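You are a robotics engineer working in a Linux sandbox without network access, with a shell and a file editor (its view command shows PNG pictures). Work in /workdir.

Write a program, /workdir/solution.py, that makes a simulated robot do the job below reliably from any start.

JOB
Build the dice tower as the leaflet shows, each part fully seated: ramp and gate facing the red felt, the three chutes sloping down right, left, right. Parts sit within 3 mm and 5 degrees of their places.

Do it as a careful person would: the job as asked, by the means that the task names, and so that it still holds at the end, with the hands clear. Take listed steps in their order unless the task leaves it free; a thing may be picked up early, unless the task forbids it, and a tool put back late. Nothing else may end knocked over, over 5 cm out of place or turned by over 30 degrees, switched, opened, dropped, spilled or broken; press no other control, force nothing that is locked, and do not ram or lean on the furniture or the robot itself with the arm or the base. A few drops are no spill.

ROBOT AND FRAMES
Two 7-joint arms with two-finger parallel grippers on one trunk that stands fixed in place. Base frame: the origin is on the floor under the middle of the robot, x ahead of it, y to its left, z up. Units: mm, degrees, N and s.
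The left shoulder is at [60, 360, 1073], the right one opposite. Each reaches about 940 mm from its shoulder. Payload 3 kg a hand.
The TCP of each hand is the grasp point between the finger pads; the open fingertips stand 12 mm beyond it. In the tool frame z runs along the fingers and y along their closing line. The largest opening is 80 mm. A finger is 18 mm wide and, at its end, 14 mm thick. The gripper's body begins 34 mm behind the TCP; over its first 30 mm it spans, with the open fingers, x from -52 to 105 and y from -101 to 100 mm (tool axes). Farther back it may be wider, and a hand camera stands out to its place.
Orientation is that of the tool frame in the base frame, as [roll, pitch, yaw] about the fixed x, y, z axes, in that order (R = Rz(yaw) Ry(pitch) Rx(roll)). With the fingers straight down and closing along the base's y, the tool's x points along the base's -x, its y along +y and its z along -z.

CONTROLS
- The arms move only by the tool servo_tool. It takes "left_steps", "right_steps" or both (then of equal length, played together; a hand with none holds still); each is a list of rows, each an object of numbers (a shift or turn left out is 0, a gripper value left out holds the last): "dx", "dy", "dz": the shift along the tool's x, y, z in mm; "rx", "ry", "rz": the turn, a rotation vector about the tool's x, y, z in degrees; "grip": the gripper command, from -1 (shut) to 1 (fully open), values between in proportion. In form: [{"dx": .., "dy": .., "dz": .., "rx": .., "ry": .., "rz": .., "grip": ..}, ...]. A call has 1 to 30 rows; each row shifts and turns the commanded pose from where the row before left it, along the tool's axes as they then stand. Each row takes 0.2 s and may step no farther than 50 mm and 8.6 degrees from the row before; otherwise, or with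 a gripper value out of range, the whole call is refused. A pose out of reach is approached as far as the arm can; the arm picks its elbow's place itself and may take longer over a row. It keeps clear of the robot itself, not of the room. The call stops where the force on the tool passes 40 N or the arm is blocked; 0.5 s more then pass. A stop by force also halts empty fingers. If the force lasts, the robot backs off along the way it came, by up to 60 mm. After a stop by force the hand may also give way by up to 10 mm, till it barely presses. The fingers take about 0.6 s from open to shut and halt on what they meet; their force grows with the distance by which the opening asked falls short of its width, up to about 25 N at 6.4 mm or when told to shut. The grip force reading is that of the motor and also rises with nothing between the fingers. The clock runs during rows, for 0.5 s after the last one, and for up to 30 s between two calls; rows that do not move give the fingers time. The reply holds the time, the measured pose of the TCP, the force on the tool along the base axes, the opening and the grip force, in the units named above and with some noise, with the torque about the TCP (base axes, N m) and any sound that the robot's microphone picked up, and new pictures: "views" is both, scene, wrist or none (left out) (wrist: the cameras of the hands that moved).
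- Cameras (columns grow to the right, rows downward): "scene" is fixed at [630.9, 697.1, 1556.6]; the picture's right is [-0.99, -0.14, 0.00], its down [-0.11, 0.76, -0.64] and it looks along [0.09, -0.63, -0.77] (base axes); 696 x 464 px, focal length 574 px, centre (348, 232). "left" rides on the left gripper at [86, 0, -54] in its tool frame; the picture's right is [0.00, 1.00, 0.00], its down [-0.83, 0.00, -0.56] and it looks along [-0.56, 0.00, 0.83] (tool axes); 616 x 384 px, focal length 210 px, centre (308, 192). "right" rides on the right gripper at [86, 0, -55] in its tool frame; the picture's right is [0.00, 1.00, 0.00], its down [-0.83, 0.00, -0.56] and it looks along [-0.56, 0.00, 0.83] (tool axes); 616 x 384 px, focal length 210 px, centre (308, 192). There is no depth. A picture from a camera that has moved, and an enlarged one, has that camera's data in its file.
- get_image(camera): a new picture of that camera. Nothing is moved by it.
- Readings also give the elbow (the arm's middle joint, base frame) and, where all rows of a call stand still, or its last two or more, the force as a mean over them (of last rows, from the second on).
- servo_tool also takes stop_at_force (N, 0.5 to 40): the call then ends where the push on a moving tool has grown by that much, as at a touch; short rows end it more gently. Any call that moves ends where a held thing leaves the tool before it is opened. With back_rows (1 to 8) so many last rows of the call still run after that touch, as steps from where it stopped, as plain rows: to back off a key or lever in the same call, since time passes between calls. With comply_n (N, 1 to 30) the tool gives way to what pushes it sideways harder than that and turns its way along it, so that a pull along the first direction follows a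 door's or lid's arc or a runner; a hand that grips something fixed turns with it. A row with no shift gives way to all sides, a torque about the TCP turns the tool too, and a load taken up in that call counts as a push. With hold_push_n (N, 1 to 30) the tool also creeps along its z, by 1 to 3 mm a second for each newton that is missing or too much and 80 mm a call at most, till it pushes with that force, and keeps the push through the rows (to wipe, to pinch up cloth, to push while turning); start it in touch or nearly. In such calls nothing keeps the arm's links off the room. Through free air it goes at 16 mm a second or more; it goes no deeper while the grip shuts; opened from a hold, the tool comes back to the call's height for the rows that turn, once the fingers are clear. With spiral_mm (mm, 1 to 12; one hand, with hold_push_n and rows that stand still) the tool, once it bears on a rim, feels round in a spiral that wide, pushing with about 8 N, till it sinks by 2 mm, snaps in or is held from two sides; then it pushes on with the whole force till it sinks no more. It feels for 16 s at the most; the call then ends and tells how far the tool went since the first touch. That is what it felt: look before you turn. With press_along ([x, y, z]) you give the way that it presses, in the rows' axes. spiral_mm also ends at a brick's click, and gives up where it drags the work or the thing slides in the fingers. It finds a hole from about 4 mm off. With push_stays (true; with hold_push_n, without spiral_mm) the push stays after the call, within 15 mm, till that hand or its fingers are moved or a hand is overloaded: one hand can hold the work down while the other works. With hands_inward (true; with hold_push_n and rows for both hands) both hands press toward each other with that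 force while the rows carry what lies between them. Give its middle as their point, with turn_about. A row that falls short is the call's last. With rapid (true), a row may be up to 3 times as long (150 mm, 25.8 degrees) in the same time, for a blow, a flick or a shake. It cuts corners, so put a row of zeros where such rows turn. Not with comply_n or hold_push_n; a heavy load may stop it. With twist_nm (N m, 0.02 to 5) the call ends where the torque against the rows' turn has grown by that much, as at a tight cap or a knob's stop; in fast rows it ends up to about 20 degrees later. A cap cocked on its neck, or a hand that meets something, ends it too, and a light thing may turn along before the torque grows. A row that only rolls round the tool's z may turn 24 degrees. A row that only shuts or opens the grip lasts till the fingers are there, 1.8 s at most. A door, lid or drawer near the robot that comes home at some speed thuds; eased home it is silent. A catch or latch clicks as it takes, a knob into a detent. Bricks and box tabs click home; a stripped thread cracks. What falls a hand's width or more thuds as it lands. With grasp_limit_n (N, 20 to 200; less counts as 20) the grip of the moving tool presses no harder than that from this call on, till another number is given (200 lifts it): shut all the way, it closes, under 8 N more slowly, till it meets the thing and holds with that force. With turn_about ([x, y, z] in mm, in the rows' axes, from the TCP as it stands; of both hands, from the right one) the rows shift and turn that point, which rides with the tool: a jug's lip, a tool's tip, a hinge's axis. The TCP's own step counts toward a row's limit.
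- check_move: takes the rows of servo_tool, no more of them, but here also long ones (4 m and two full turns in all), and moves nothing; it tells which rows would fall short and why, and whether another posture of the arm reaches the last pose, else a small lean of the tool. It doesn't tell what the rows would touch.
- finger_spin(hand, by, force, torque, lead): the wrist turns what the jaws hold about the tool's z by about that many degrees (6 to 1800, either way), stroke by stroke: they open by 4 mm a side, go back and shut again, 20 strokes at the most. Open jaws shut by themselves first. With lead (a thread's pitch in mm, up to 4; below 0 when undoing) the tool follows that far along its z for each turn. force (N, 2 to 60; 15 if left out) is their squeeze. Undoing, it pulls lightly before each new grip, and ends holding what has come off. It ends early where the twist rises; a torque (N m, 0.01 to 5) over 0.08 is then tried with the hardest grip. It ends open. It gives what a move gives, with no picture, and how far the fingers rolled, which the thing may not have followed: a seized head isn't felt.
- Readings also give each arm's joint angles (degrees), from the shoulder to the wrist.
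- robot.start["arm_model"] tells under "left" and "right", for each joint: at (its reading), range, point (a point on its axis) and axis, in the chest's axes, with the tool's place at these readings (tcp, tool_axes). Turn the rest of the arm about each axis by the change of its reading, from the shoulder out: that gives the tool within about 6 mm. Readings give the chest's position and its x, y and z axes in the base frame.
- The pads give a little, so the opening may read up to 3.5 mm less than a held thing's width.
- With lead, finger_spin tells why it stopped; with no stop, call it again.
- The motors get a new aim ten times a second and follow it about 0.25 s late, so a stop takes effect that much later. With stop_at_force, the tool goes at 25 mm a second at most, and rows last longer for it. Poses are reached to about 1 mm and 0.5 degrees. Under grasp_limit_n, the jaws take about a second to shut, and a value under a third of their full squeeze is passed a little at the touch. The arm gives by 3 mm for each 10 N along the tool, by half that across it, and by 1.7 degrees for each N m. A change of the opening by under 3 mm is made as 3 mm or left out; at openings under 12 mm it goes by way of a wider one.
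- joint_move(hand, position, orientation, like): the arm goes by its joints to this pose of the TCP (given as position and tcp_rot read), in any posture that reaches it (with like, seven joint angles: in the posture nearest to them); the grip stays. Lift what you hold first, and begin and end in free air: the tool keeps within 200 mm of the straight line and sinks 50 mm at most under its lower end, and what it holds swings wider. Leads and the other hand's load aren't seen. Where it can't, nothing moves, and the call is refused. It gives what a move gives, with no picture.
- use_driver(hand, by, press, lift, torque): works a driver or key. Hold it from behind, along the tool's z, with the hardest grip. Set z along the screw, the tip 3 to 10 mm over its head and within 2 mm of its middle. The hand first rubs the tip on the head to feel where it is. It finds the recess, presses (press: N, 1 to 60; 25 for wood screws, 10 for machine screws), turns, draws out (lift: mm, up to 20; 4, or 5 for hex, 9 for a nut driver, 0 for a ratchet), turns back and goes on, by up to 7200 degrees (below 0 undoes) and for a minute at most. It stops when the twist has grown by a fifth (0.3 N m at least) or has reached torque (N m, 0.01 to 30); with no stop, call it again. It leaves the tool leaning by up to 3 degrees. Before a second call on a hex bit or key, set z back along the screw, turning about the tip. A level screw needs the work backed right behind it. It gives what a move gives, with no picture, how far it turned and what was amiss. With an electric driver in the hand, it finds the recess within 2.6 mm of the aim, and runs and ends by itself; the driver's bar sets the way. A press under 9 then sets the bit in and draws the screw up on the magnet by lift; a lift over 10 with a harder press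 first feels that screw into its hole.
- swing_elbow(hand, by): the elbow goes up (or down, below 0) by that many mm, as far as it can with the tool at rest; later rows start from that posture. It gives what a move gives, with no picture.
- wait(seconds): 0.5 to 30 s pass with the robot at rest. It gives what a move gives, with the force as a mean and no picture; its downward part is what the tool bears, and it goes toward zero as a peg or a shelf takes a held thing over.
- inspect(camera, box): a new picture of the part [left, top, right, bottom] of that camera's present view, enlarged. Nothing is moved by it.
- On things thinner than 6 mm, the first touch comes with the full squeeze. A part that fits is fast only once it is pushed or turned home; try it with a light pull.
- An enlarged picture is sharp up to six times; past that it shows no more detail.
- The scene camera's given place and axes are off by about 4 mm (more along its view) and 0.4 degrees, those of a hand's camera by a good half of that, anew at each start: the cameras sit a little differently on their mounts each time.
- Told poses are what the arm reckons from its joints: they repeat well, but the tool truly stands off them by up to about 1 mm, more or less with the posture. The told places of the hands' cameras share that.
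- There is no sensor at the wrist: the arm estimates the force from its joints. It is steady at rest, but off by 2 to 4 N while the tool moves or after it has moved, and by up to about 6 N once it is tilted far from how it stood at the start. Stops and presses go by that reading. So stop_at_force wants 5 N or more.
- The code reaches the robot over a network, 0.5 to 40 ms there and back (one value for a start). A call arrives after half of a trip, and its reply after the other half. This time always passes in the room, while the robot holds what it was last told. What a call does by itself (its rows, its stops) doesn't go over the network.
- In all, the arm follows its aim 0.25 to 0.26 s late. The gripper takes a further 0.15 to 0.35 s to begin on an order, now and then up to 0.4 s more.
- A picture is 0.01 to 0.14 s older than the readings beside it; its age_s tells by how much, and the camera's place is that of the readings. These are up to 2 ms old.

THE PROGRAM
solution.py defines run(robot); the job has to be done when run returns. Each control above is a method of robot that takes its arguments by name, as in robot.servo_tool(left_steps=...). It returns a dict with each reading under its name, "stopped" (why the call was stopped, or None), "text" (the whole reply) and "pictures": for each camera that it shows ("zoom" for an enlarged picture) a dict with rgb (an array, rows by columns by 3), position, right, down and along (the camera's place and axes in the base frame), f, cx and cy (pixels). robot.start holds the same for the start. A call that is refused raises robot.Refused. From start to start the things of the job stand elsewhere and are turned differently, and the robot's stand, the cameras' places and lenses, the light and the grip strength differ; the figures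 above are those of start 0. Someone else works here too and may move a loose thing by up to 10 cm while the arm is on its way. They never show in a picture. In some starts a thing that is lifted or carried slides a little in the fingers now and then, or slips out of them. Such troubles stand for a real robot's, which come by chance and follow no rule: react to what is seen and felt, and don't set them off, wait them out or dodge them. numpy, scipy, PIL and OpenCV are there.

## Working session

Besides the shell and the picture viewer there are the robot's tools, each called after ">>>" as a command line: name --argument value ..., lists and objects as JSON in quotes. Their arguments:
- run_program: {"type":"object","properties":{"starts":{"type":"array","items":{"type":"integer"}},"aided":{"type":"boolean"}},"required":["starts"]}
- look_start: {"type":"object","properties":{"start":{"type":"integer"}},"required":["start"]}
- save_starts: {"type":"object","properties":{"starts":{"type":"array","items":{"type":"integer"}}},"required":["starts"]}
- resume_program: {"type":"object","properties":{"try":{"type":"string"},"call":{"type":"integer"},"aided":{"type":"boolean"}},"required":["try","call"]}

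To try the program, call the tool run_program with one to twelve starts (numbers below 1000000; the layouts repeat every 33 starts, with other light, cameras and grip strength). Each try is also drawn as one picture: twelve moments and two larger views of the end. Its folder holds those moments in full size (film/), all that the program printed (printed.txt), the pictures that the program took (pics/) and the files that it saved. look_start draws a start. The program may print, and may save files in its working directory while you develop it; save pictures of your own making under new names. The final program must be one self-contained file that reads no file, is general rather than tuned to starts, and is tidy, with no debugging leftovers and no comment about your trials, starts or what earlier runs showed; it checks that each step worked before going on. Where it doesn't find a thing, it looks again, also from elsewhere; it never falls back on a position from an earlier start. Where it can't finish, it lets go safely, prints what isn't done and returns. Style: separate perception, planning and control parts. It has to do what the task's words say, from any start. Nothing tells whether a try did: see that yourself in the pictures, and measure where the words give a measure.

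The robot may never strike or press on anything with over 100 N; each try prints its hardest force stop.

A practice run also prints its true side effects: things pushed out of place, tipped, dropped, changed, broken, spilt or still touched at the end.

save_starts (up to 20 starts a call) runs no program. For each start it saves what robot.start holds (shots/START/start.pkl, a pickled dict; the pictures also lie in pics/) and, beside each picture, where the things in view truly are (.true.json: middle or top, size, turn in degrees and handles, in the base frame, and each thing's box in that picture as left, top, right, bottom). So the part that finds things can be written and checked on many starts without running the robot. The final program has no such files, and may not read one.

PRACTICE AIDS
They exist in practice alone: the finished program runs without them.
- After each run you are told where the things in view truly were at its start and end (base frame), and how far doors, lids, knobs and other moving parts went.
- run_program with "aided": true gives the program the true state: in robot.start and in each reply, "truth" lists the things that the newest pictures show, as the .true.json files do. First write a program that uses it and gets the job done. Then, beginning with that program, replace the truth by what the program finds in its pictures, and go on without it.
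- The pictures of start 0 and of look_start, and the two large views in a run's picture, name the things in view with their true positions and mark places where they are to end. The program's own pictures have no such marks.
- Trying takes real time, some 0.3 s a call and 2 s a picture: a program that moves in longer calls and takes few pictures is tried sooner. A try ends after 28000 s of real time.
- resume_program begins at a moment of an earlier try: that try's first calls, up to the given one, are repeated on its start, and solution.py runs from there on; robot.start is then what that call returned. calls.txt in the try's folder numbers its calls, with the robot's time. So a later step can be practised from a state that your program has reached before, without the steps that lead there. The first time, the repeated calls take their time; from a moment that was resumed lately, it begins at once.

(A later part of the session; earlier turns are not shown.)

```bash
cd /workdir; cat src/d_find.py src/e_arm.py
```

```text
from c_see import *
#--


# ======================================================================================
# Perception: telling look-alike poses apart
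# ======================================================================================

def cover_score(body, pictures, others):
    """How well the pixels that the body covers agree with those of its colour round it."""
    both = either = 0.0
    for picture in pictures:
        pixels = picture.project(apply(body.pose, body.shape.corners))
        low, high = np.maximum(pixels.min(0) - 3, 3), np.minimum(pixels.max(0) + 3, picture.size - 4)
        if (high - low).min() < 8:
            continue
        pixels = np.stack(np.meshgrid(*np.linspace(low, high, 28).T), -1)
        suits = sample(picture.colour(body.shape.colour) * (1 - picture.colour("table")), pixels).ravel()
        rays = picture.rays(pixels).reshape(-1, 3)
        depth = body.cast(picture.origin, rays)[0]
        seen = picture.sees(picture.origin + rays * np.minimum(depth, 1000)[:, None], others)
        both += (suits * np.isfinite(depth))[seen].sum()
        either += np.maximum(suits, np.isfinite(depth))[seen].sum()
    return both / max(either, 1.0)


def is_missing(body, pictures, others):
    """Whether the pictures plainly show something else where the body should be."""
    points, suits = apply(body.pose, body.shape.core), []
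    for picture in pictures:
        colours = np.max([picture.colour(name) for name in set(body.shape.paint)], 0)
        suits += list(sample(colours, picture.project(points)[None])[0, picture.sees(points, besides(others, body))])
    return len(suits) > 80 and np.mean(suits) < 0.45


def look_alikes(shape):
    """The turns that leave a part's outline much the same but not the part; first of all, no turn."""
    if shape is FENCE:
        return [np.eye(4), shift(z=shape.size[2]) @ turn("x", 180)]
    return [turn("z", yaw) for yaw in range(0, 360, 90 if shape in (CHUTE, GATEHOUSE) else 360)]


def likenesses(body, pictures, others):
    """From 0 to 1, how well the pictures bear out each look-alike of the body."""
    others = besides(others, body)
    ways = [Body(body.shape, body.pose @ way) for way in look_alikes(body.shape)]
    shares, counts = np.transpose([match_score([way], pictures, others) for way in ways])
    edges = 0.35 + (shares - 0.35) * counts / max(counts.mean(), 1)
    return (edges + [cover_score(way, pictures, others) for way in ways]) / 2


def take_likeliest(body, scores):
    body.pose = body.pose @ look_alikes(body.shape)[scores.argmax()]
    return scores.max()


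# ======================================================================================
# Perception: finding the board, the base and the leaflet
# ======================================================================================

def level_grid(middle, half, cell, z):
    axes = [m + np.arange(-h, h + cell / 2, cell) for m, h in zip(middle[:2], np.broadcast_to(half, 2))]
    return np.stack(np.meshgrid(*axes, [z], indexing="ij"), -1)[:, :, 0]


def balance_on_room(picture):
    """First guess at a camera's colour cast: the room is nearly grey."""
    red, blue, _ = picture.chroma()
    plain = np.abs(red + blue) < 0.25
    if plain.any():
        picture.camera.cast = np.array([np.median(red[plain]), np.median(blue[plain])]) - ROOM_CHROMA


def balance_on_board(pictures, world):
    """Takes the cameras' colour casts from the mat, and the table's colour from round it."""
    grid = level_grid(world.board.middle, 340, 6, world.board.top)
    beyond = world.beyond(grid)
    for camera in {picture.camera for picture in pictures}:
        mat, table = [], []
        for picture in (picture for picture in pictures if picture.camera is camera):
            pixels = picture.project(grid)
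            chroma, seen = sample(np.dstack(picture.chroma()[:2]), pixels), picture.contains(pixels)
            mat.append(chroma[seen & (beyond < -10) & (sample(picture.colour("green"), pixels) > 0.3)])
            table.append(chroma[seen & (np.abs(beyond - 32) < 18) & (sample(picture.colour("grey"), pixels) > 0.3)])
        if min(sum(map(len, mat)), sum(map(len, table))) > 100:
            camera.cast = np.median(np.vstack(mat), 0) - MAT_CHROMA
            camera.table = np.median(np.vstack(table), 0)


def find_patch(pictures, colour, size, middle, half, heights, cell):
    """Pose of the level rectangle of that size which best explains that colour in the pictures, or None."""
    offsets = level_grid((0, 0), cell * (np.hypot(*size) // (2 * cell) + 1), cell, 0)[..., :2]
    stamps = {yaw: np.clip((size / 2 - np.abs(offsets @ turn("z", yaw)[:2, :2])).min(-1) / cell + 0.5, 0, 1)
              for yaw in range(0, 180, 4)}
    best_score, best = 0.0, None
    for z in heights:
        grid = level_grid(middle, half, cell, z)
        votes = np.zeros(grid.shape[:2], np.float32)
        for picture in pictures:
            pixels, depth = picture.project(grid), np.maximum(apply(inverse(picture.pose), grid)[..., 2], 50)
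            area = max(picture.origin[2] - z, 0) * picture.focal ** 2 / depth ** 3
            votes += (sample(picture.colour(colour), pixels) - 0.35) * area * picture.contains(pixels)
        for yaw, stamp in stamps.items():
            scores = cv2.filter2D(votes, -1, stamp, borderType=cv2.BORDER_CONSTANT)
            if scores.max() > best_score:
                best_score, best = scores.max(), shift(*grid.reshape(-1, 3)[scores.argmax()]) @ turn("z", yaw)
    return best


def find_board_roughly(pictures):
    where = find_patch(pictures, "green", BOARD.size[:2], (750, 0), (450, 700), range(600, 900, 15), 12)
    return None if where is None else Body(BOARD, where)


def find_board(pictures, world):
    """Sharpens what is known of the board's place."""
    board = world.board
    where = find_patch(pictures, "green", BOARD.size[:2], board.middle, 350, board.top + np.arange(-25, 26, 5), 6)
    board.pose = board.pose if where is None else where
    fit([board], pictures, world.tower, doubt(10, (0.1, 0.1, 4)), (8, 4, 2, 1))
    board.pose = shift(*board.pose[:3, 3]) @ turn("z", yaw_of(board.pose))


def find_felt(pictures, board):
    return find_patch(pictures, "red", FELT.size[:2], board.middle, 280, [board.top + FLOOR], 4)


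def find_base(pictures, board, hidden_by=()):
    """The base, found by its felt, or None. hidden_by: the steps that are thought to stand on it."""
    where = find_felt(pictures, board)
    if where is None:
        return None
    found = []
    for yaw in (0, 180):
        base = Body(BASE, where @ turn("z", yaw) @ shift(0, -FELT.middle[1], -FLOOR))
        tower = [base] + [Body(step.shape, base.pose @ step.place) for step in hidden_by]
        found.append((fit(tower, pictures, (), doubt((8, 8, 4), (0.3, 0.3, 8)), (6, 3, 1.5, 0.8)), base))
    score, base = max(found, key=lambda pair: pair[0])
    return base if score > 0.35 else None


def find_leaflet(pictures, board):
    """The leaflet: the leaning plane behind the board on which the pictures agree."""
    grid = board.middle + np.stack(np.mgrid[130:430:4, -360:360:4, 10:300:4], -1).reshape(75, -1, 3)
    total, squares, views = np.zeros((3, *grid.shape[:2]), np.float32)
    for picture in pictures:
        tone, pixels = picture.tone.mean(2), picture.project(grid)
        detail = np.tanh((cv2.GaussianBlur(tone, (0, 0), 1.2) - cv2.GaussianBlur(tone, (0, 0), 5)) / 0.06)
        seen = picture.contains(pixels) * sample(ndimage.minimum_filter(picture.unblocked(), 11), pixels)
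        value = sample(detail, pixels) * seen
        total, squares, views = total + value, squares + value ** 2, views + seen
    agreeing = ((total ** 2 - squares) / np.maximum(views * (views - 1), 6)).ravel()
    points = grid.reshape(-1, 3)[np.argsort(-agreeing)[:6000]]
    planes = []
    for yaw, lean in itertools.product(np.arange(-30, 31, 1.5), range(14, 41, 2)):
        frame = shift(*board.middle) @ turn("z", yaw) @ turn("y", lean)
        votes = np.bincount((apply(inverse(frame), points)[:, 0] / 3).astype(int).clip(0))
        votes = np.convolve(votes, [1, 2, 1], "same") * (np.arange(len(votes)) > 30)
        planes.append((votes.max(), frame @ shift(3 * votes.argmax() + 1.5)))
    frame = max(planes, key=lambda plane: plane[0])[1]
    local = apply(inverse(frame), points)
    right, left = np.percentile(local[np.abs(local[:, 0]) < 4, 1], (3, 97))
    foot = (board.top - frame[2, 3]) / frame[2, 2] - 10
    return Body(Blocks([box((-4, 4), (right - 55, left + 55), (z, z + 8)) for z in foot + np.arange(0, 340, 8)]), frame)


# ======================================================================================
# Perception: finding the parts
# ======================================================================================

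class Evidence:
    """For each part colour, how surely the cells of a space hold it: it must show so from all sides."""

    CELL, COLOURS = 3.0, ("orange", "purple", "grey")

    def __init__(self, pictures, world, margin):
        board = world.board
        self.relief, self.level = Relief(board, world.tower), board.top
        half = np.abs(board.pose[:2, :3]) @ BOARD_SIZE / 2 + margin
        self.low = np.r_[board.middle[:2] - half, board.top - 15]
        axes = [low + np.arange(0, span, self.CELL) for low, span in zip(self.low, np.r_[2 * half, 105])]
        grid = np.stack(np.meshgrid(*axes, indexing="ij"), -1).reshape(len(axes[0]), -1, 3)
        sums = np.zeros((*grid.shape[:2], 4), np.float32)
        for picture in pictures:
            pixels = picture.project(grid)
            sums += sample(self._votes(picture, world.tower), pixels) * picture.contains(pixels)[..., None]
        shares = (sums[..., :3] / np.maximum(sums[..., 3:], 3)).clip(0, 1).reshape(*map(len, axes), 3)
        self.cells = {name: np.pad(shares[1:-1, 1:-1, 1:-1, k], 1) for k, name in enumerate(self.COLOURS)}

    def _votes(self, picture, known):
        """Each pixel's vote for each colour, and whether it tells anything."""
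        telling = picture.unblocked()
        for body in known:
            telling *= 1 - picture.outline([body]) * np.max([picture.colour(name) for name in set(body.shape.paint)], 0)
        empty = np.maximum(picture.colour("green"), picture.colour("table"))
        votes = [1.3 * picture.colour(name) * (1 - empty) - 0.3 - 2.5 * empty for name in self.COLOURS]
        return np.dstack(votes + [np.ones_like(empty)]) * telling[..., None]

    def at(self, colour, points):
        cells = self.cells[colour]
        index = ((points - self.low) / self.CELL + 0.5).astype(int).clip(0, np.array(cells.shape) - 1)
        return cells[index[..., 0], index[..., 1], index[..., 2]]

    def spots(self, colour):
        """Where, seen from above, that colour gathers."""
        depth = ndimage.gaussian_filter(self.cells[colour].sum(2).clip(0, 8) * self.CELL, 16 / self.CELL)
        return self.low[:2] + self.CELL * np.argwhere((depth == ndimage.maximum_filter(depth, 11)) & (depth > 2))

    def weigh(self, shape, rotations, places):
        """Sets the shape down with its middle over each place. Returns how well it suits, and its middles."""
        def placed(points):
            return (points - shape.middle) @ np.swapaxes(rotations, -1, -2) + middles[..., None, :]

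        middles = np.concatenate([places, np.zeros_like(places[..., :1])], -1)
        middles[..., 2] = -self.relief.headroom(placed(shape.feet))
        inside, outside = (self.at(shape.colour, placed(points)).mean(-1) for points in (shape.core, shape.halo))
        return inside - outside, middles

    def climb(self, shape, spot, rest):
        """A few poses near that spot and that way up which suit the evidence, each with its merit."""
        random = np.random.default_rng(0)
        rotations = np.array([(turn("z", yaw) @ rest)[:3, :3] for yaw in range(0, 360, 30)])
        places, level = np.tile(spot, (len(rotations), 1)), self.level + apply(rest, shape.middle)[2]
        for step, spread in enumerate(np.geomspace(9, 1, 14)):
            scatter = random.normal(0, spread, (len(places), 20, 5)) * (np.arange(20) > 0)[:, None]
            scatter[..., 2:4] *= random.random((len(places), 20, 1)) < 0.4
            turns = Rotation.from_rotvec(scatter[..., 2:].reshape(-1, 3), degrees=True).as_matrix()
            tried = turns.reshape(-1, 20, 3, 3) @ rotations[:, None]
            suits, middles = self.weigh(shape, tried, places[:, None] + scatter[..., :2])
            merit = suits - 0.2 * np.tanh((middles[..., 2] - level).clip(0) / 8)
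            rows = np.argsort(-merit.max(1))[:max(14 - 2 * step, 5)]
            best = rows, merit.argmax(1)[rows]
            rotations, middles, merit = tried[best], middles[best], merit[best]
            places = middles[:, :2]
        return [(value, pose(rotation, middle - rotation @ shape.middle))
                for value, rotation, middle in zip(merit, rotations, middles)]

    def guesses(self, shape, spot):
        """The likeliest poses of the shape near that spot; an upright one is given the lead."""
        found = [(merit + 0.1 * (rest[2, 2] > 0.9), where) for rest in shape.rests()
                 for merit, where in self.climb(shape, spot, rest)]
        found.sort(key=lambda guess: -guess[0])
        poses = []
        for merit, where in found:
            if merit > max(0.35, found[0][0] - 0.22) and not any(same_outside(shape, where, other) for other in poses):
                poses.append(where)
        return poses[:6]


def same_outside(shape, first, second):
    """Whether the shape fills about the same space at both poses, the same way up."""
    corners = apply(inverse(first) @ second, shape.corners)
    return first[:3, 2] @ second[:3, 2] > 0.95 and shape.hull.outside(corners).max() < 6


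def overlap(first, second):
    return (first.shape.hull.outside(apply(inverse(first.pose) @ second.pose, second.shape.core)) < 0).mean()


def find_loose_parts(wanted, pictures, world, margin, hints=()):
    """Bodies for as many of the wanted shapes as the pictures show. hints: bodies worth trying."""
    evidence = Evidence(pictures, world, margin)
    guesses = [Body(shape, where) for shape in dict.fromkeys(wanted)
               for spot in evidence.spots(shape.colour) for where in evidence.guesses(shape, spot)]
    candidates = []
    for body in guesses + list(hints):
        fit([body], pictures, world.tower, doubt(5, 8), (3.5, 1.5))
        candidates.append((take_likeliest(body, likenesses(body, pictures, world.tower)) + 0.02 * body.pose[2, 2], body))
    found, missing = [], list(wanted)
    for score, body in sorted(candidates, key=lambda candidate: -candidate[0]):
        if score > 0.48 and body.shape in missing and all(overlap(other, body) < 0.15 for other in found):
            missing.remove(body.shape)
            found.append(body)
    for body in found:
        fit([body], pictures, world.tower + found, doubt(2, 4), (1.5, 0.8))
        scores = likenesses(body, pictures, world.tower + found)
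        take_likeliest(body, scores)
        body.lead = scores.max() - np.sort(np.r_[0, scores])[-2]
        log(" found", body.shape.name, body, scores)
    return found


def find_in_hand(body, picture, others):
    """Fits a held part to the picture: it may have slid or swung between the pads. Returns whether it shows."""
    tool = picture.tool
    grasp = inverse(body.pose) @ tool
    pads, found = tool @ shift(z=PAD_MIDDLE), []
    for swing, slide in [(0, 0)] + list(itertools.product((0, -14, 14, -28, 28, -45, 45), (0, 8))):
        body.pose = shift(z=-slide) @ pads @ turn("y", swing) @ inverse(pads) @ tool @ inverse(grasp)
        prior = doubt((5, 1.5, 5), (0.6, 9, 0.6), tool[:3, :3])
        score = fit([body], [picture], others, prior, (6, 2.5, 1, 0.4) if found else (3, 1, 0.4))
        found.append((score, body.pose))
        if score > 0.62:
            break
    score, body.pose = max(found, key=lambda pair: pair[0])
    log("  in hand", score, len(found), twist_between(inverse(grasp), inverse(tool) @ body.pose) * [1, 1, 1, 57.3, 57.3, 57.3])
    return score > 0.5


def find_tower_again(world, picture):
    """Fits the base and what stands on it, as one, to a close picture. Returns whether they show."""
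    tower, believed = world.tower, world.tower[0].pose
    score = fit(tower, [picture], world.loose, doubt((3, 3, 1.5), (0.25, 0.25, 2)), (3.5, 1.2, 0.5, 0.4))
    log("  tower", score, twist_between(believed, tower[0].pose) * [1, 1, 1, 57.3, 57.3, 57.3])
    if score < 0.45:
        move_together(tower, believed)
    return score >= 0.45
from d_find import *
#--


# ======================================================================================
# Planning: what an arm can reach
# ======================================================================================

HANDS, FULL_OPENING = ("left", "right"), 80.0
FINGERS_DOWN = pose(np.diag([-1.0, 1.0, -1.0]))
LENS = pose([[0, -0.8266, -0.5628], [1, 0, 0], [0, -0.5628, 0.8266]], (86, 0, -54.5))  # in the tool frame
UPPER_ARM, FOREARM, WRIST_ASIDE, WRIST_BACK, LINK_RADIUS = 326.6, 392.8, 88.0, 207.0, 62.0


def tool_pose(position, yaw=0.0, pitch=0.0):
    """Fingers down with the camera looking along yaw; a pitch below 0 points them that way too."""
    return shift(*position) @ turn("z", yaw) @ turn("y", pitch) @ FINGERS_DOWN


def swing_and_spin(tool):
    """The tool's lean from straight down, as a rotation vector, and its yaw without that lean."""
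    axis = np.cross(-UP, tool[:3, 2])
    swing = unit(axis) * np.arctan2(np.linalg.norm(axis), -tool[2, 2])
    upright = Rotation.from_rotvec(-swing).as_matrix() @ tool[:3, :3] @ FINGERS_DOWN[:3, :3]
    return swing, yaw_of(upright)


def dot(first, second):
    return (first * second).sum(-1, keepdims=True)


class Posture:
    """How an arm stands, elbow up, with its tool at a pose or at each of several."""

    def __init__(self, shoulder, side, tool):
        fingers = tool[..., :3, 2]
        self.knuckle = tool[..., :3, 3] - WRIST_BACK * fingers
        forearm = unit(unit(self.knuckle - shoulder) - 0.5 * UP)
        for _ in range(4):
            outward = unit(forearm - fingers * dot(forearm, fingers))
            self.wrist = self.knuckle - WRIST_ASIDE * outward
            stretch = np.linalg.norm(self.wrist - shoulder, axis=-1, keepdims=True)
            line = (self.wrist - shoulder) / stretch
            above = unit(UP - line * line[..., 2:])
            dip = np.arccos(np.minimum((FOREARM ** 2 + stretch ** 2 - UPPER_ARM ** 2) / (2 * FOREARM * stretch), 1))
            self.elbow = self.wrist - FOREARM * (np.cos(dip) * line - np.sin(dip) * above)
            forearm = np.cos(dip + 0.21) * line - np.sin(dip + 0.21) * above
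        self.stretch = stretch[..., 0]
        self.bend = np.degrees(np.arccos(dot(forearm, fingers)[..., 0].clip(-1, 1)))
        roll = np.arctan2(-dot(outward, tool[..., :3, 1]), -dot(outward, tool[..., :3, 0]))[..., 0]
        self.roll = wrap(side * np.degrees(roll) + 45)
        self.flipped = dot(outward, unit(self.knuckle - shoulder))[..., 0] < 0.1

    @property
    def strain(self):
        """0 in an easy posture, 1 at the limits of the arm's length or of a wrist joint."""
        return np.max([2.0 * self.flipped, (self.stretch - 660) / 48, (np.abs(self.roll) - 120) / 30,
                       (40 - self.bend) / 20, (self.bend - 115) / 30], axis=0)

    def underside(self):
        """Points under the wrist's links."""
        spokes = np.array([turn("z", yaw)[:3, :3] @ (0.85, 0, -0.55) for yaw in range(0, 360, 60)] + [-UP])
        forearm = self.wrist + 90 * unit(self.elbow - self.wrist)
        return np.concatenate([centre[..., None, :] + LINK_RADIUS * spokes
                               for centre in (self.knuckle, self.wrist, forearm)], -2)


class Reach:
    """One arm's reach, and the poses on a straight way between two poses."""

    def __init__(self, start, hand):
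        chest = pose(np.array(start["chest axes"]).T, start["chest position"])
        self.shoulder = apply(chest, start["arm_model"][hand]["point"][0])
        self.side = 1 if hand == "left" else -1

    def posture(self, tool):
        return Posture(self.shoulder, self.side, tool)

    def between(self, first, last, step, step_turn):
        """Evenly spaced poses after first up to last, turning the way that the wrist allows."""
        (swing0, spin0), (swing1, spin1) = swing_and_spin(first), swing_and_spin(last)
        spin = wrap(spin1 - spin0)
        rolled = self.side * (self.posture(last).roll - self.posture(first).roll)
        spin += 360 * np.round((rolled - spin) / 360)
        turning = np.hypot(spin, np.degrees(np.linalg.norm(swing1 - swing0)))
        count = int(max(np.linalg.norm(last[:3, 3] - first[:3, 3]) / step, turning / step_turn)) + 1
        return [pose(Rotation.from_rotvec(swing0 + share * (swing1 - swing0)).as_matrix(),
                     first[:3, 3] + share * (last[:3, 3] - first[:3, 3])) @ turn("z", spin0 + share * spin)
                @ FINGERS_DOWN for share in np.arange(1, count + 1) / count]

    def viewpoint(self, lens, yaw, pitch):
        """Tool pose that puts the camera there, or as near to it as the arm goes with ease."""
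        tool = tool_pose(lens, yaw, pitch) @ shift(*-LENS[:3, 3])
        back = unit((self.shoulder - lens) * [1, 1, 0])
        while self.posture(tool).stretch > 685:
            tool = shift(*5 * back) @ tool
        return tool
```

```bash
cd /workdir; cat src/f_plan.py src/g_act.py
```

```text
from e_arm import *
#--


# ======================================================================================
# Planning: room for the hand
# ======================================================================================

FINGER_MARGIN, PALM_MARGIN, TRAVEL_MARGIN = (1, 1.0), (7, 3.5), (14, 13.0)  # sideways and upward
FINGER_SLACK = 4.5  # the least gap on each side of a part when the fingers stand open round it


def wireframe(boxes, spacing):
    """Points along the edges of boxes and down the middle of their fronts."""
    points = []
    for xs, ys, zs in boxes:
        x, y, z = (np.linspace(low, high, int((high - low) / spacing) + 2) for low, high in (xs, ys, zs))
        points += [box(x, ys, zs), box(xs, y, zs), box(xs, ys, z), box([np.mean(xs)], y, zs[1:])]
    return np.unique(np.vstack(points), axis=0)


FINGER_POINTS, PALM_POINTS = wireframe(FINGER, 5), wireframe(PALM, 16)


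def carried(tools, points):
    """Points of the tool frame, in the base frame for each of the tool's poses."""
    return points @ np.swapaxes(tools[:, :3, :3], 1, 2) + tools[:, None, :3, 3]


def finger_points(tools, openings):
    sideways = np.asarray(openings, float)[..., None, None] / 2 * tools[:, None, :3, 1]
    return np.concatenate([carried(tools, FINGER_POINTS * [1, side, 1]) + side * sideways for side in (-1, 1)], 1)


def drawn_out(tools, distance):
    """The tool moved the steepest way in which its fingers can slide off what is between them."""
    drawn = tools.copy()
    drawn[..., :3, 3] += distance * unit(UP - tools[..., :3, 1] * tools[..., 2:3, 1])
    return drawn


def grip_room(relief, tools, widths, slack):
    """The hand's headroom when it comes in with that slack at each side of a part and closes on it."""
    rooms = [relief.headroom(finger_points(tools, widths), FINGER_MARGIN)]
    for poses in (tools, drawn_out(tools, 25)):
        rooms += [relief.headroom(finger_points(poses, widths + 2 * slack), FINGER_MARGIN),
                  relief.headroom(carried(poses, PALM_POINTS), PALM_MARGIN)]
    return np.min(rooms, 0)


def roomy_opening(relief, tool, width):
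    """An opening that leaves about as much room inside the fingers as outside."""
    slacks = np.arange(FINGER_SLACK, 20, 1.5)
    room = grip_room(relief, np.array([tool] * len(slacks)), np.full(len(slacks), width), slacks[:, None].ravel())
    free = slacks[np.cumprod(room >= min(room[0], 0)).sum() - 1]
    return min(width + 2 * np.clip(free / 2 + 1, FINGER_SLACK, 10), FULL_OPENING)


def travel_room(relief, reach, tools, opening, load):
    points = [finger_points(tools, opening), carried(tools, np.vstack([PALM_POINTS, load])),
              reach.posture(tools).underside()]
    return relief.headroom(np.concatenate(points, 1), TRAVEL_MARGIN)


def way_over(relief, reach, first, last, opening, load):
    """Corners of the lowest way from one tool pose to another that clears everything."""
    tools = np.array([first] + reach.between(first, last, 8, 3))
    raises = np.maximum(-travel_room(relief, reach, tools, opening, load), 0)
    corners = [0]
    while corners[-1] < len(tools) - 1:
        ahead = raises[corners[-1] + 1:] - raises[corners[-1]]
        slopes = ahead / np.arange(1, len(ahead) + 1)
        corners.append(corners[-1] + 1 + np.flatnonzero(slopes > slopes.max() - 0.02)[-1])
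    way = [shift(z=raises[corner]) @ tools[corner] for corner in corners]
    return way[int(raises[0] == 0):] + [last] * int(raises[-1] > 0)


def clear_of(relief, reach, tool, opening):
    """The tool's pose, raised as far as the empty hand needs to travel there."""
    return shift(z=max(-travel_room(relief, reach, tool[None], opening, np.zeros((0, 3)))[0], 0)) @ tool


def slab(middle, half, top):
    return Body(Blocks([box((-half, half), (-half, half), (top - 1, top))]), shift(*middle[:2]))


def travel_relief(world, *without):
    """The relief, with a layer as high as the loose parts all over: one of them may have been moved."""
    tops = [body.top for body in besides(world.loose, *without) if body.top < world.board.top + 90]
    layer = slab(world.board.middle, 450, max(tops + [world.board.top + SLOT_TOP]) - 5)
    return Relief(world.board, world.things(*without) + [layer])


def survey_relief(world):
    """The relief when no part's place is certain."""
    layers = [slab(world.board.middle, 450, world.board.top + 80)]
    layers += [slab(body.middle, 140, body.top + 30) for body in world.built]
    return Relief(world.board, besides([world.leaflet]) + layers)


# ======================================================================================
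# Planning: grasps, and routes of one or more transfers
# ======================================================================================

TRANSFER_COST, AWKWARD = 7.0, 8.0


class Grasps:
    """Every way to hold a shape: the tool's poses in its frame, with their widths and costs."""

    def __init__(self, shape):
        turns = np.array([turn("y", angle) @ shift(z=-PAD_MIDDLE)
                          for angle in np.arange(0, 360, 2.5 if shape is FENCE else 10)])
        found = []
        for axis, point, width, cost in shape.pinches:
            fingers = -np.eye(3)[2 if axis < 2 else 1]
            for closing in (np.eye(3)[axis], -np.eye(3)[axis]):
                for grasp in pose(np.c_[np.cross(closing, fingers), closing, fingers], point) @ turns:
                    if apply(inverse(grasp), shape.corners)[:, 2].min() > PALM[0][2][1] + 3:
                        found.append((grasp, width, cost))
        self.poses, self.widths, self.costs = (np.array(column) for column in zip(*found))


class Transfer:
    """One arm takes a part that lies at `source` with a grasp and sets it down at `target`."""

    def __init__(self, hand, grasp, width, source, target):
        self.hand, self.grasp, self.width, self.source, self.target = hand, grasp, width, source, target
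        self.final = False  # whether the target is the part's place in the tower


class Planner:
    """Chooses which part to move next, with which arm and grasp, and where to."""

    def __init__(self, start, world):
        self.world = world
        self.reaches = {hand: Reach(start, hand) for hand in HANDS}
        self.grasps = {shape: Grasps(shape) for shape in {step.shape for step in LEAFLET_STEPS}}
        self.barred = []  # (hand, tool pose) that turned out to be out of reach or blocked

    def next_transfer(self):
        """A body and its next transfer: to its place or nearer to that, or out of the way. None if there is none."""
        world = self.world
        step, *later = LEAFLET_STEPS[len(world.built):]
        added = Body(step.shape, world.place(step))
        finished = [added] + [Body(other.shape, world.place(other)) for other in later if other.shape is not FENCE]
        choices = [body for body in world.loose if body.shape is step.shape]
        routes = {body: self.route(body, added.pose, world.things(body)) for body in choices}
        if all(transfer is None for _, transfer in routes.values()):
            return self._unblocking(choices, added.pose, finished)
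        chosen = min(choices, key=lambda body: routes[body][0] - min(self.pick_cost(body, finished), 2 * AWKWARD))
        for body in world.loose:
            if body is not chosen and self.pick_cost(body, [added], chosen) > AWKWARD + 1:
                transfer = self.pick_cost(body, [], chosen) < AWKWARD + 1 and self.route_aside(body, finished)
                if transfer:
                    return body, transfer
        return chosen, routes[chosen][1]

    def _unblocking(self, choices, goal, finished):
        """A neighbour to move aside so that one of the choices gets a route."""
        for body, other in itertools.product(choices, self.world.loose):
            near = min(np.linalg.norm(other.middle[:2] - point[:2]) for point in (body.middle, goal[:3, 3])) < 130
            if other is not body and near and self.route(body, goal, self.world.things(body, other))[1]:
                transfer = self.route_aside(other, finished)
                if transfer:
                    return other, transfer
        return None

    def hold_costs(self, relief, tools, widths):
        """For each hand and tool pose, how awkward it is to close or open the fingers there."""
        costs = np.full((len(HANDS), len(tools)), np.inf)
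        lean = np.degrees(np.arccos(np.clip(-tools[:, 2, 2], -1, 1)))
        index = np.flatnonzero((lean < 67) & (np.abs(tools[:, 2, 1]) < 0.55))
        index = index[relief.headroom(carried(tools[index], PALM_POINTS[::5]), PALM_MARGIN) > 0]
        for row, hand in enumerate(HANDS):
            posture = self.reaches[hand].posture(tools[index])
            fine = (posture.strain < 1) & (relief.headroom(posture.underside(), TRAVEL_MARGIN) > 0)
            costs[row, index[fine]] = 4 * posture.strain[fine] ** 2
            for barred in (tool for barred_hand, tool in self.barred if barred_hand == hand):
                costs[row, np.abs((tools - barred) * [120, 120, 120, 1]).max((1, 2)) < 16] = np.inf
        index = np.flatnonzero(np.isfinite(costs.min(0)))
        room = grip_room(relief, tools[index], widths[index], FINGER_SLACK)
        cramped = relief.headroom(carried(tools[index], PALM_POINTS), TRAVEL_MARGIN) < 0
        costs[:, index] += np.where(room < 0, np.inf, 2 * np.exp(-np.abs(room)) + 1.5 * cramped + (lean[index] / 22) ** 1.5)
        return costs

    def _priced(self, shape, poses, relief):
        grasps = self.grasps[shape]
        return [(where, self.hold_costs(relief, where @ grasps.poses, grasps.widths) + grasps.costs / 2)
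                for where in poses]

    def pick_cost(self, body, added, *gone):
        """How awkward it would be to take the body once those are added and those are gone."""
        relief = Relief(self.world.board, self.world.things(body, *gone) + added, body)
        return self._priced(body.shape, [body.pose], relief)[0][1].min()

    def free_spots(self, relief, radius):
        """A few places on the board, apart from each other, with room round them and in easy reach."""
        board = self.world.board
        places = level_grid(board.middle, 280, 8, board.top).reshape(-1, 3)
        room = ndimage.distance_transform_edt(relief.heights < board.top + 1)[relief.cells(places)]
        far = np.max([np.linalg.norm((places - reach.shoulder)[:, :2], axis=1) for reach in self.reaches.values()], 0)
        worth = np.minimum(room, 85) - 0.25 * np.maximum(far - 740, 0)
        worth[(room < radius + 8) | (self.world.beyond(places) > -radius)] = -np.inf
        spots = []
        while len(spots) < 3 and np.isfinite(worth.max()):
            spots.append(places[worth.argmax()])
            worth[np.linalg.norm(places - spots[-1], axis=1) < 80] = -np.inf
        return spots

    def stops(self, shape, relief, any_way_up):
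        """Poses at which a part can be set down on the board."""
        rests = [rest for rest in shape.rests() if rest[2, 2] > 0.9 or any_way_up and steady(shape, rest)]
        return [shift(*spot) @ turn("z", yaw) @ rest for spot in self.free_spots(relief, shape.radius)
                for rest in rests for yaw in range(0, 360, 30)]

    def route(self, body, goal, others):
        """The cost of the best route that brings the body to the goal, and its first transfer."""
        shape, board = body.shape, self.world.board
        sources = self._priced(shape, [body.pose @ twin for twin in shape.twins], Relief(board, others, body))
        goals = self._priced(shape, [goal @ twin for twin in shape.twins], Relief(board, others, Body(shape, goal)))
        cost, transfer = self._cheapest(shape, sources, [], goals)
        if all(np.isfinite([costs.min() for _, costs in ends]).any() for ends in (sources, goals)):
            relief = Relief(board, others)
            for any_way_up, bearable in ((False, 2.4 * TRANSFER_COST), (True, 5 * TRANSFER_COST)):
                if cost > bearable:
                    stops = self._priced(shape, self.stops(shape, relief, any_way_up), relief)
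                    cost, transfer = self._cheapest(shape, sources, stops, goals)
        if transfer:
            transfer.final = any(transfer.target is where for where, _ in goals)
        return cost, transfer

    def route_aside(self, body, finished):
        """A transfer to a spot from which the body can be taken however high the tower has grown."""
        others, board = self.world.things(body), self.world.board
        relief = Relief(board, others + finished + [body])
        sources = self._priced(body.shape, [body.pose], Relief(board, others, body))
        spots = self._priced(body.shape, self.stops(body.shape, relief, body.pose[2, 2] < 0.8), relief)
        return self._cheapest(body.shape, sources, [], spots)[1]

    def _cheapest(self, shape, sources, stops, goals):
        """Dijkstra's search over poses of a part; two are linked by a grasp that works at both."""
        grasps, nodes = self.grasps[shape], sources + stops + goals
        holds = np.array([costs.ravel() for _, costs in nodes], np.float32)
        spent = np.r_[np.zeros(len(sources)), np.full(len(stops + goals), np.inf)]
        firsts, done = [None] * len(nodes), np.zeros(len(nodes), bool)
        while True:
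            here = np.where(done, np.inf, spent).argmin()
            if done[here] or np.isinf(spent[here]):
                return np.inf, None
            if here >= len(sources + stops):
                return spent[here], firsts[here]
            done[here] = True
            links = holds + holds[here]
            for there in np.flatnonzero(spent[here] + TRANSFER_COST + links.min(1) < spent):
                spent[there] = spent[here] + TRANSFER_COST + links[there].min()
                row, grasp = divmod(links[there].argmin(), len(grasps.poses))
                firsts[there] = firsts[here] or Transfer(HANDS[row], grasps.poses[grasp], grasps.widths[grasp],
                                                         nodes[here][0], nodes[there][0])

    def resting_place(self, body, hand, grasp, width):
        """The easiest pose at which a hand can set down the part that it holds, or None."""
        relief = Relief(self.world.board, self.world.things(body))
        stops = np.reshape(self.stops(body.shape, relief, True), (-1, 4, 4))
        costs = self.hold_costs(relief, stops @ grasp, np.full(len(stops), width))[HANDS.index(hand)]
        return stops[np.argmin(costs + 3 * (stops[:, 2, 2] < 0.9))] if np.isfinite(costs).any() else None


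def steady(shape, rest):
    """Whether a part set down that way up would stay so: it isn't far taller than it is thick."""
    extent = np.ptp(apply(rest, shape.corners), axis=0)
    return extent[2] < 3 * extent[:2].min()
from f_plan import *
#--


# ======================================================================================
# Control: one arm
# ======================================================================================

class Trouble(Exception):
    """Something is not as the robot believed: it has to look round again."""


class Arm:
    """An arm with its gripper and camera, and the part that it holds."""

    MOST_ROWS = 30

    def __init__(self, robot, hand):
        self.robot, self.hand, self.reading = robot, hand, robot.start
        self.reach, self.camera = Reach(robot.start, hand), Camera()
        self.first_picture = Picture(robot.start["pictures"][hand], self.camera, self.tool, self.opening)
        self.lens = inverse(self.tool) @ self.first_picture.told
        self.held, self.grasp, self.width = None, None, 0.0

    @property
    def tool(self):
        rotation = Rotation.from_euler("xyz", self.reading[self.hand + "_tcp_rot"], degrees=True)
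        return pose(rotation.as_matrix(), self.reading[self.hand + "_position"])

    @property
    def opening(self):
        return float(self.reading[self.hand + "_grip_width"])

    @property
    def load(self):
        """Points of the held part, in the tool frame."""
        return apply(inverse(self.grasp), self.held.shape.feet) if self.held else np.zeros((0, 3))

    def _rows(self, corners, step, step_turn, pause):
        rows, here = [], self.tool
        for corner in corners:
            for target in self.reach.between(here, corner, step, step_turn):
                change, here = inverse(here) @ target, target
                values = np.r_[change[:3, 3], Rotation.from_matrix(change[:3, :3]).as_rotvec(degrees=True)]
                rows.append(dict(zip(("dx", "dy", "dz", "rx", "ry", "rz"), values.tolist())))
            rows += [{"dx": 0.0}] * pause
        return rows

    def _play(self, rows, **options):
        self.reading = self.robot.servo_tool(**{self.hand + "_steps": rows}, **options)
        if self.held:
            self.held.pose = self.tool @ inverse(self.grasp)

    def can_reach(self, corners):
        rows = self._rows(corners, 300, 40, 0)[:self.MOST_ROWS]
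        reply = self.robot.check_move(**{self.hand + "_steps": rows})
        if "every row is in reach" not in reply["text"]: log("  check_move", reply["text"][:300])  # DEV
        return "every row is in reach" in reply["text"]

    def follow(self, corners, step, step_turn=7.5, **options):
        """Moves through the poses in straight lines, so many mm a row. Returns whether nothing stopped it."""
        rows = self._rows(corners, step, step_turn, 1) + [{"dx": 0.0}]
        calls = -(-len(rows) // self.MOST_ROWS)
        for part in np.array_split(rows, calls):
            self._play(list(part), **options)
            if self.reading["stopped"]:
                break
        log("   move", self.hand[0], len(rows), twist_between(corners[-1], self.tool) * [1, 1, 1, 57.3, 57.3, 57.3], self.reading["stopped"] or "", np.array(self.reading[self.hand + "_force"]), self.opening, np.round(self.reading[self.hand + "_joint angles"]).astype(int))
        if self.held and not self.feels(self.width):
            self.held = None
            raise Trouble("a part slipped out of the fingers")
        return not self.reading["stopped"]

    def feels(self, width):
        return -5 < self.opening - width < 3

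    def open(self, opening):
        self.held = None
        if abs(opening - self.opening) > 1.5:
            self._play([{"grip": float(np.clip(2 * opening / FULL_OPENING - 1, -1, 1))}])

    def close_on(self, body, width):
        """Shuts the fingers; returns whether they stand as wide as the part should be."""
        self._play([{"grip": -1.0}])
        log("   shut", self.opening, self.reading[self.hand + "_grasp_force"], self.reading["stopped"] or "")
        if self.feels(width):
            self.held, self.grasp, self.width = body, inverse(body.pose) @ self.tool, width
        return self.held is body

    def look(self, point=None, radius=None):
        """A picture of the whole view, or an enlarged one of a ball round the point."""
        if point is None:
            reply, name = self.robot.get_image(camera=self.hand), self.hand
        else:
            view = self.first_picture
            local = apply(inverse(self.tool @ self.lens), point)
            slant = np.linalg.norm(local) / max(local[2], 30) ** 2
            half = view.size / 2 * np.clip(2 * radius * view.focal * slant / view.size[1], 1 / 6, 1)
            middle = np.clip(local[:2] / max(local[2], 30) * view.focal + view.centre, half, view.size - half)
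            reply = self.robot.inspect(camera=self.hand, box=np.r_[middle - half, middle + half].astype(int).tolist())
            name = "zoom"
        if self.hand + "_position" in reply:
            self.reading = reply
        picture = Picture(reply["pictures"][name], self.camera, self.tool, self.opening)
        log("   look", self.hand + "_position" in reply, np.array(gap(self.tool @ self.lens, picture.told)), round(picture.focal))  # DEV
        return picture
```

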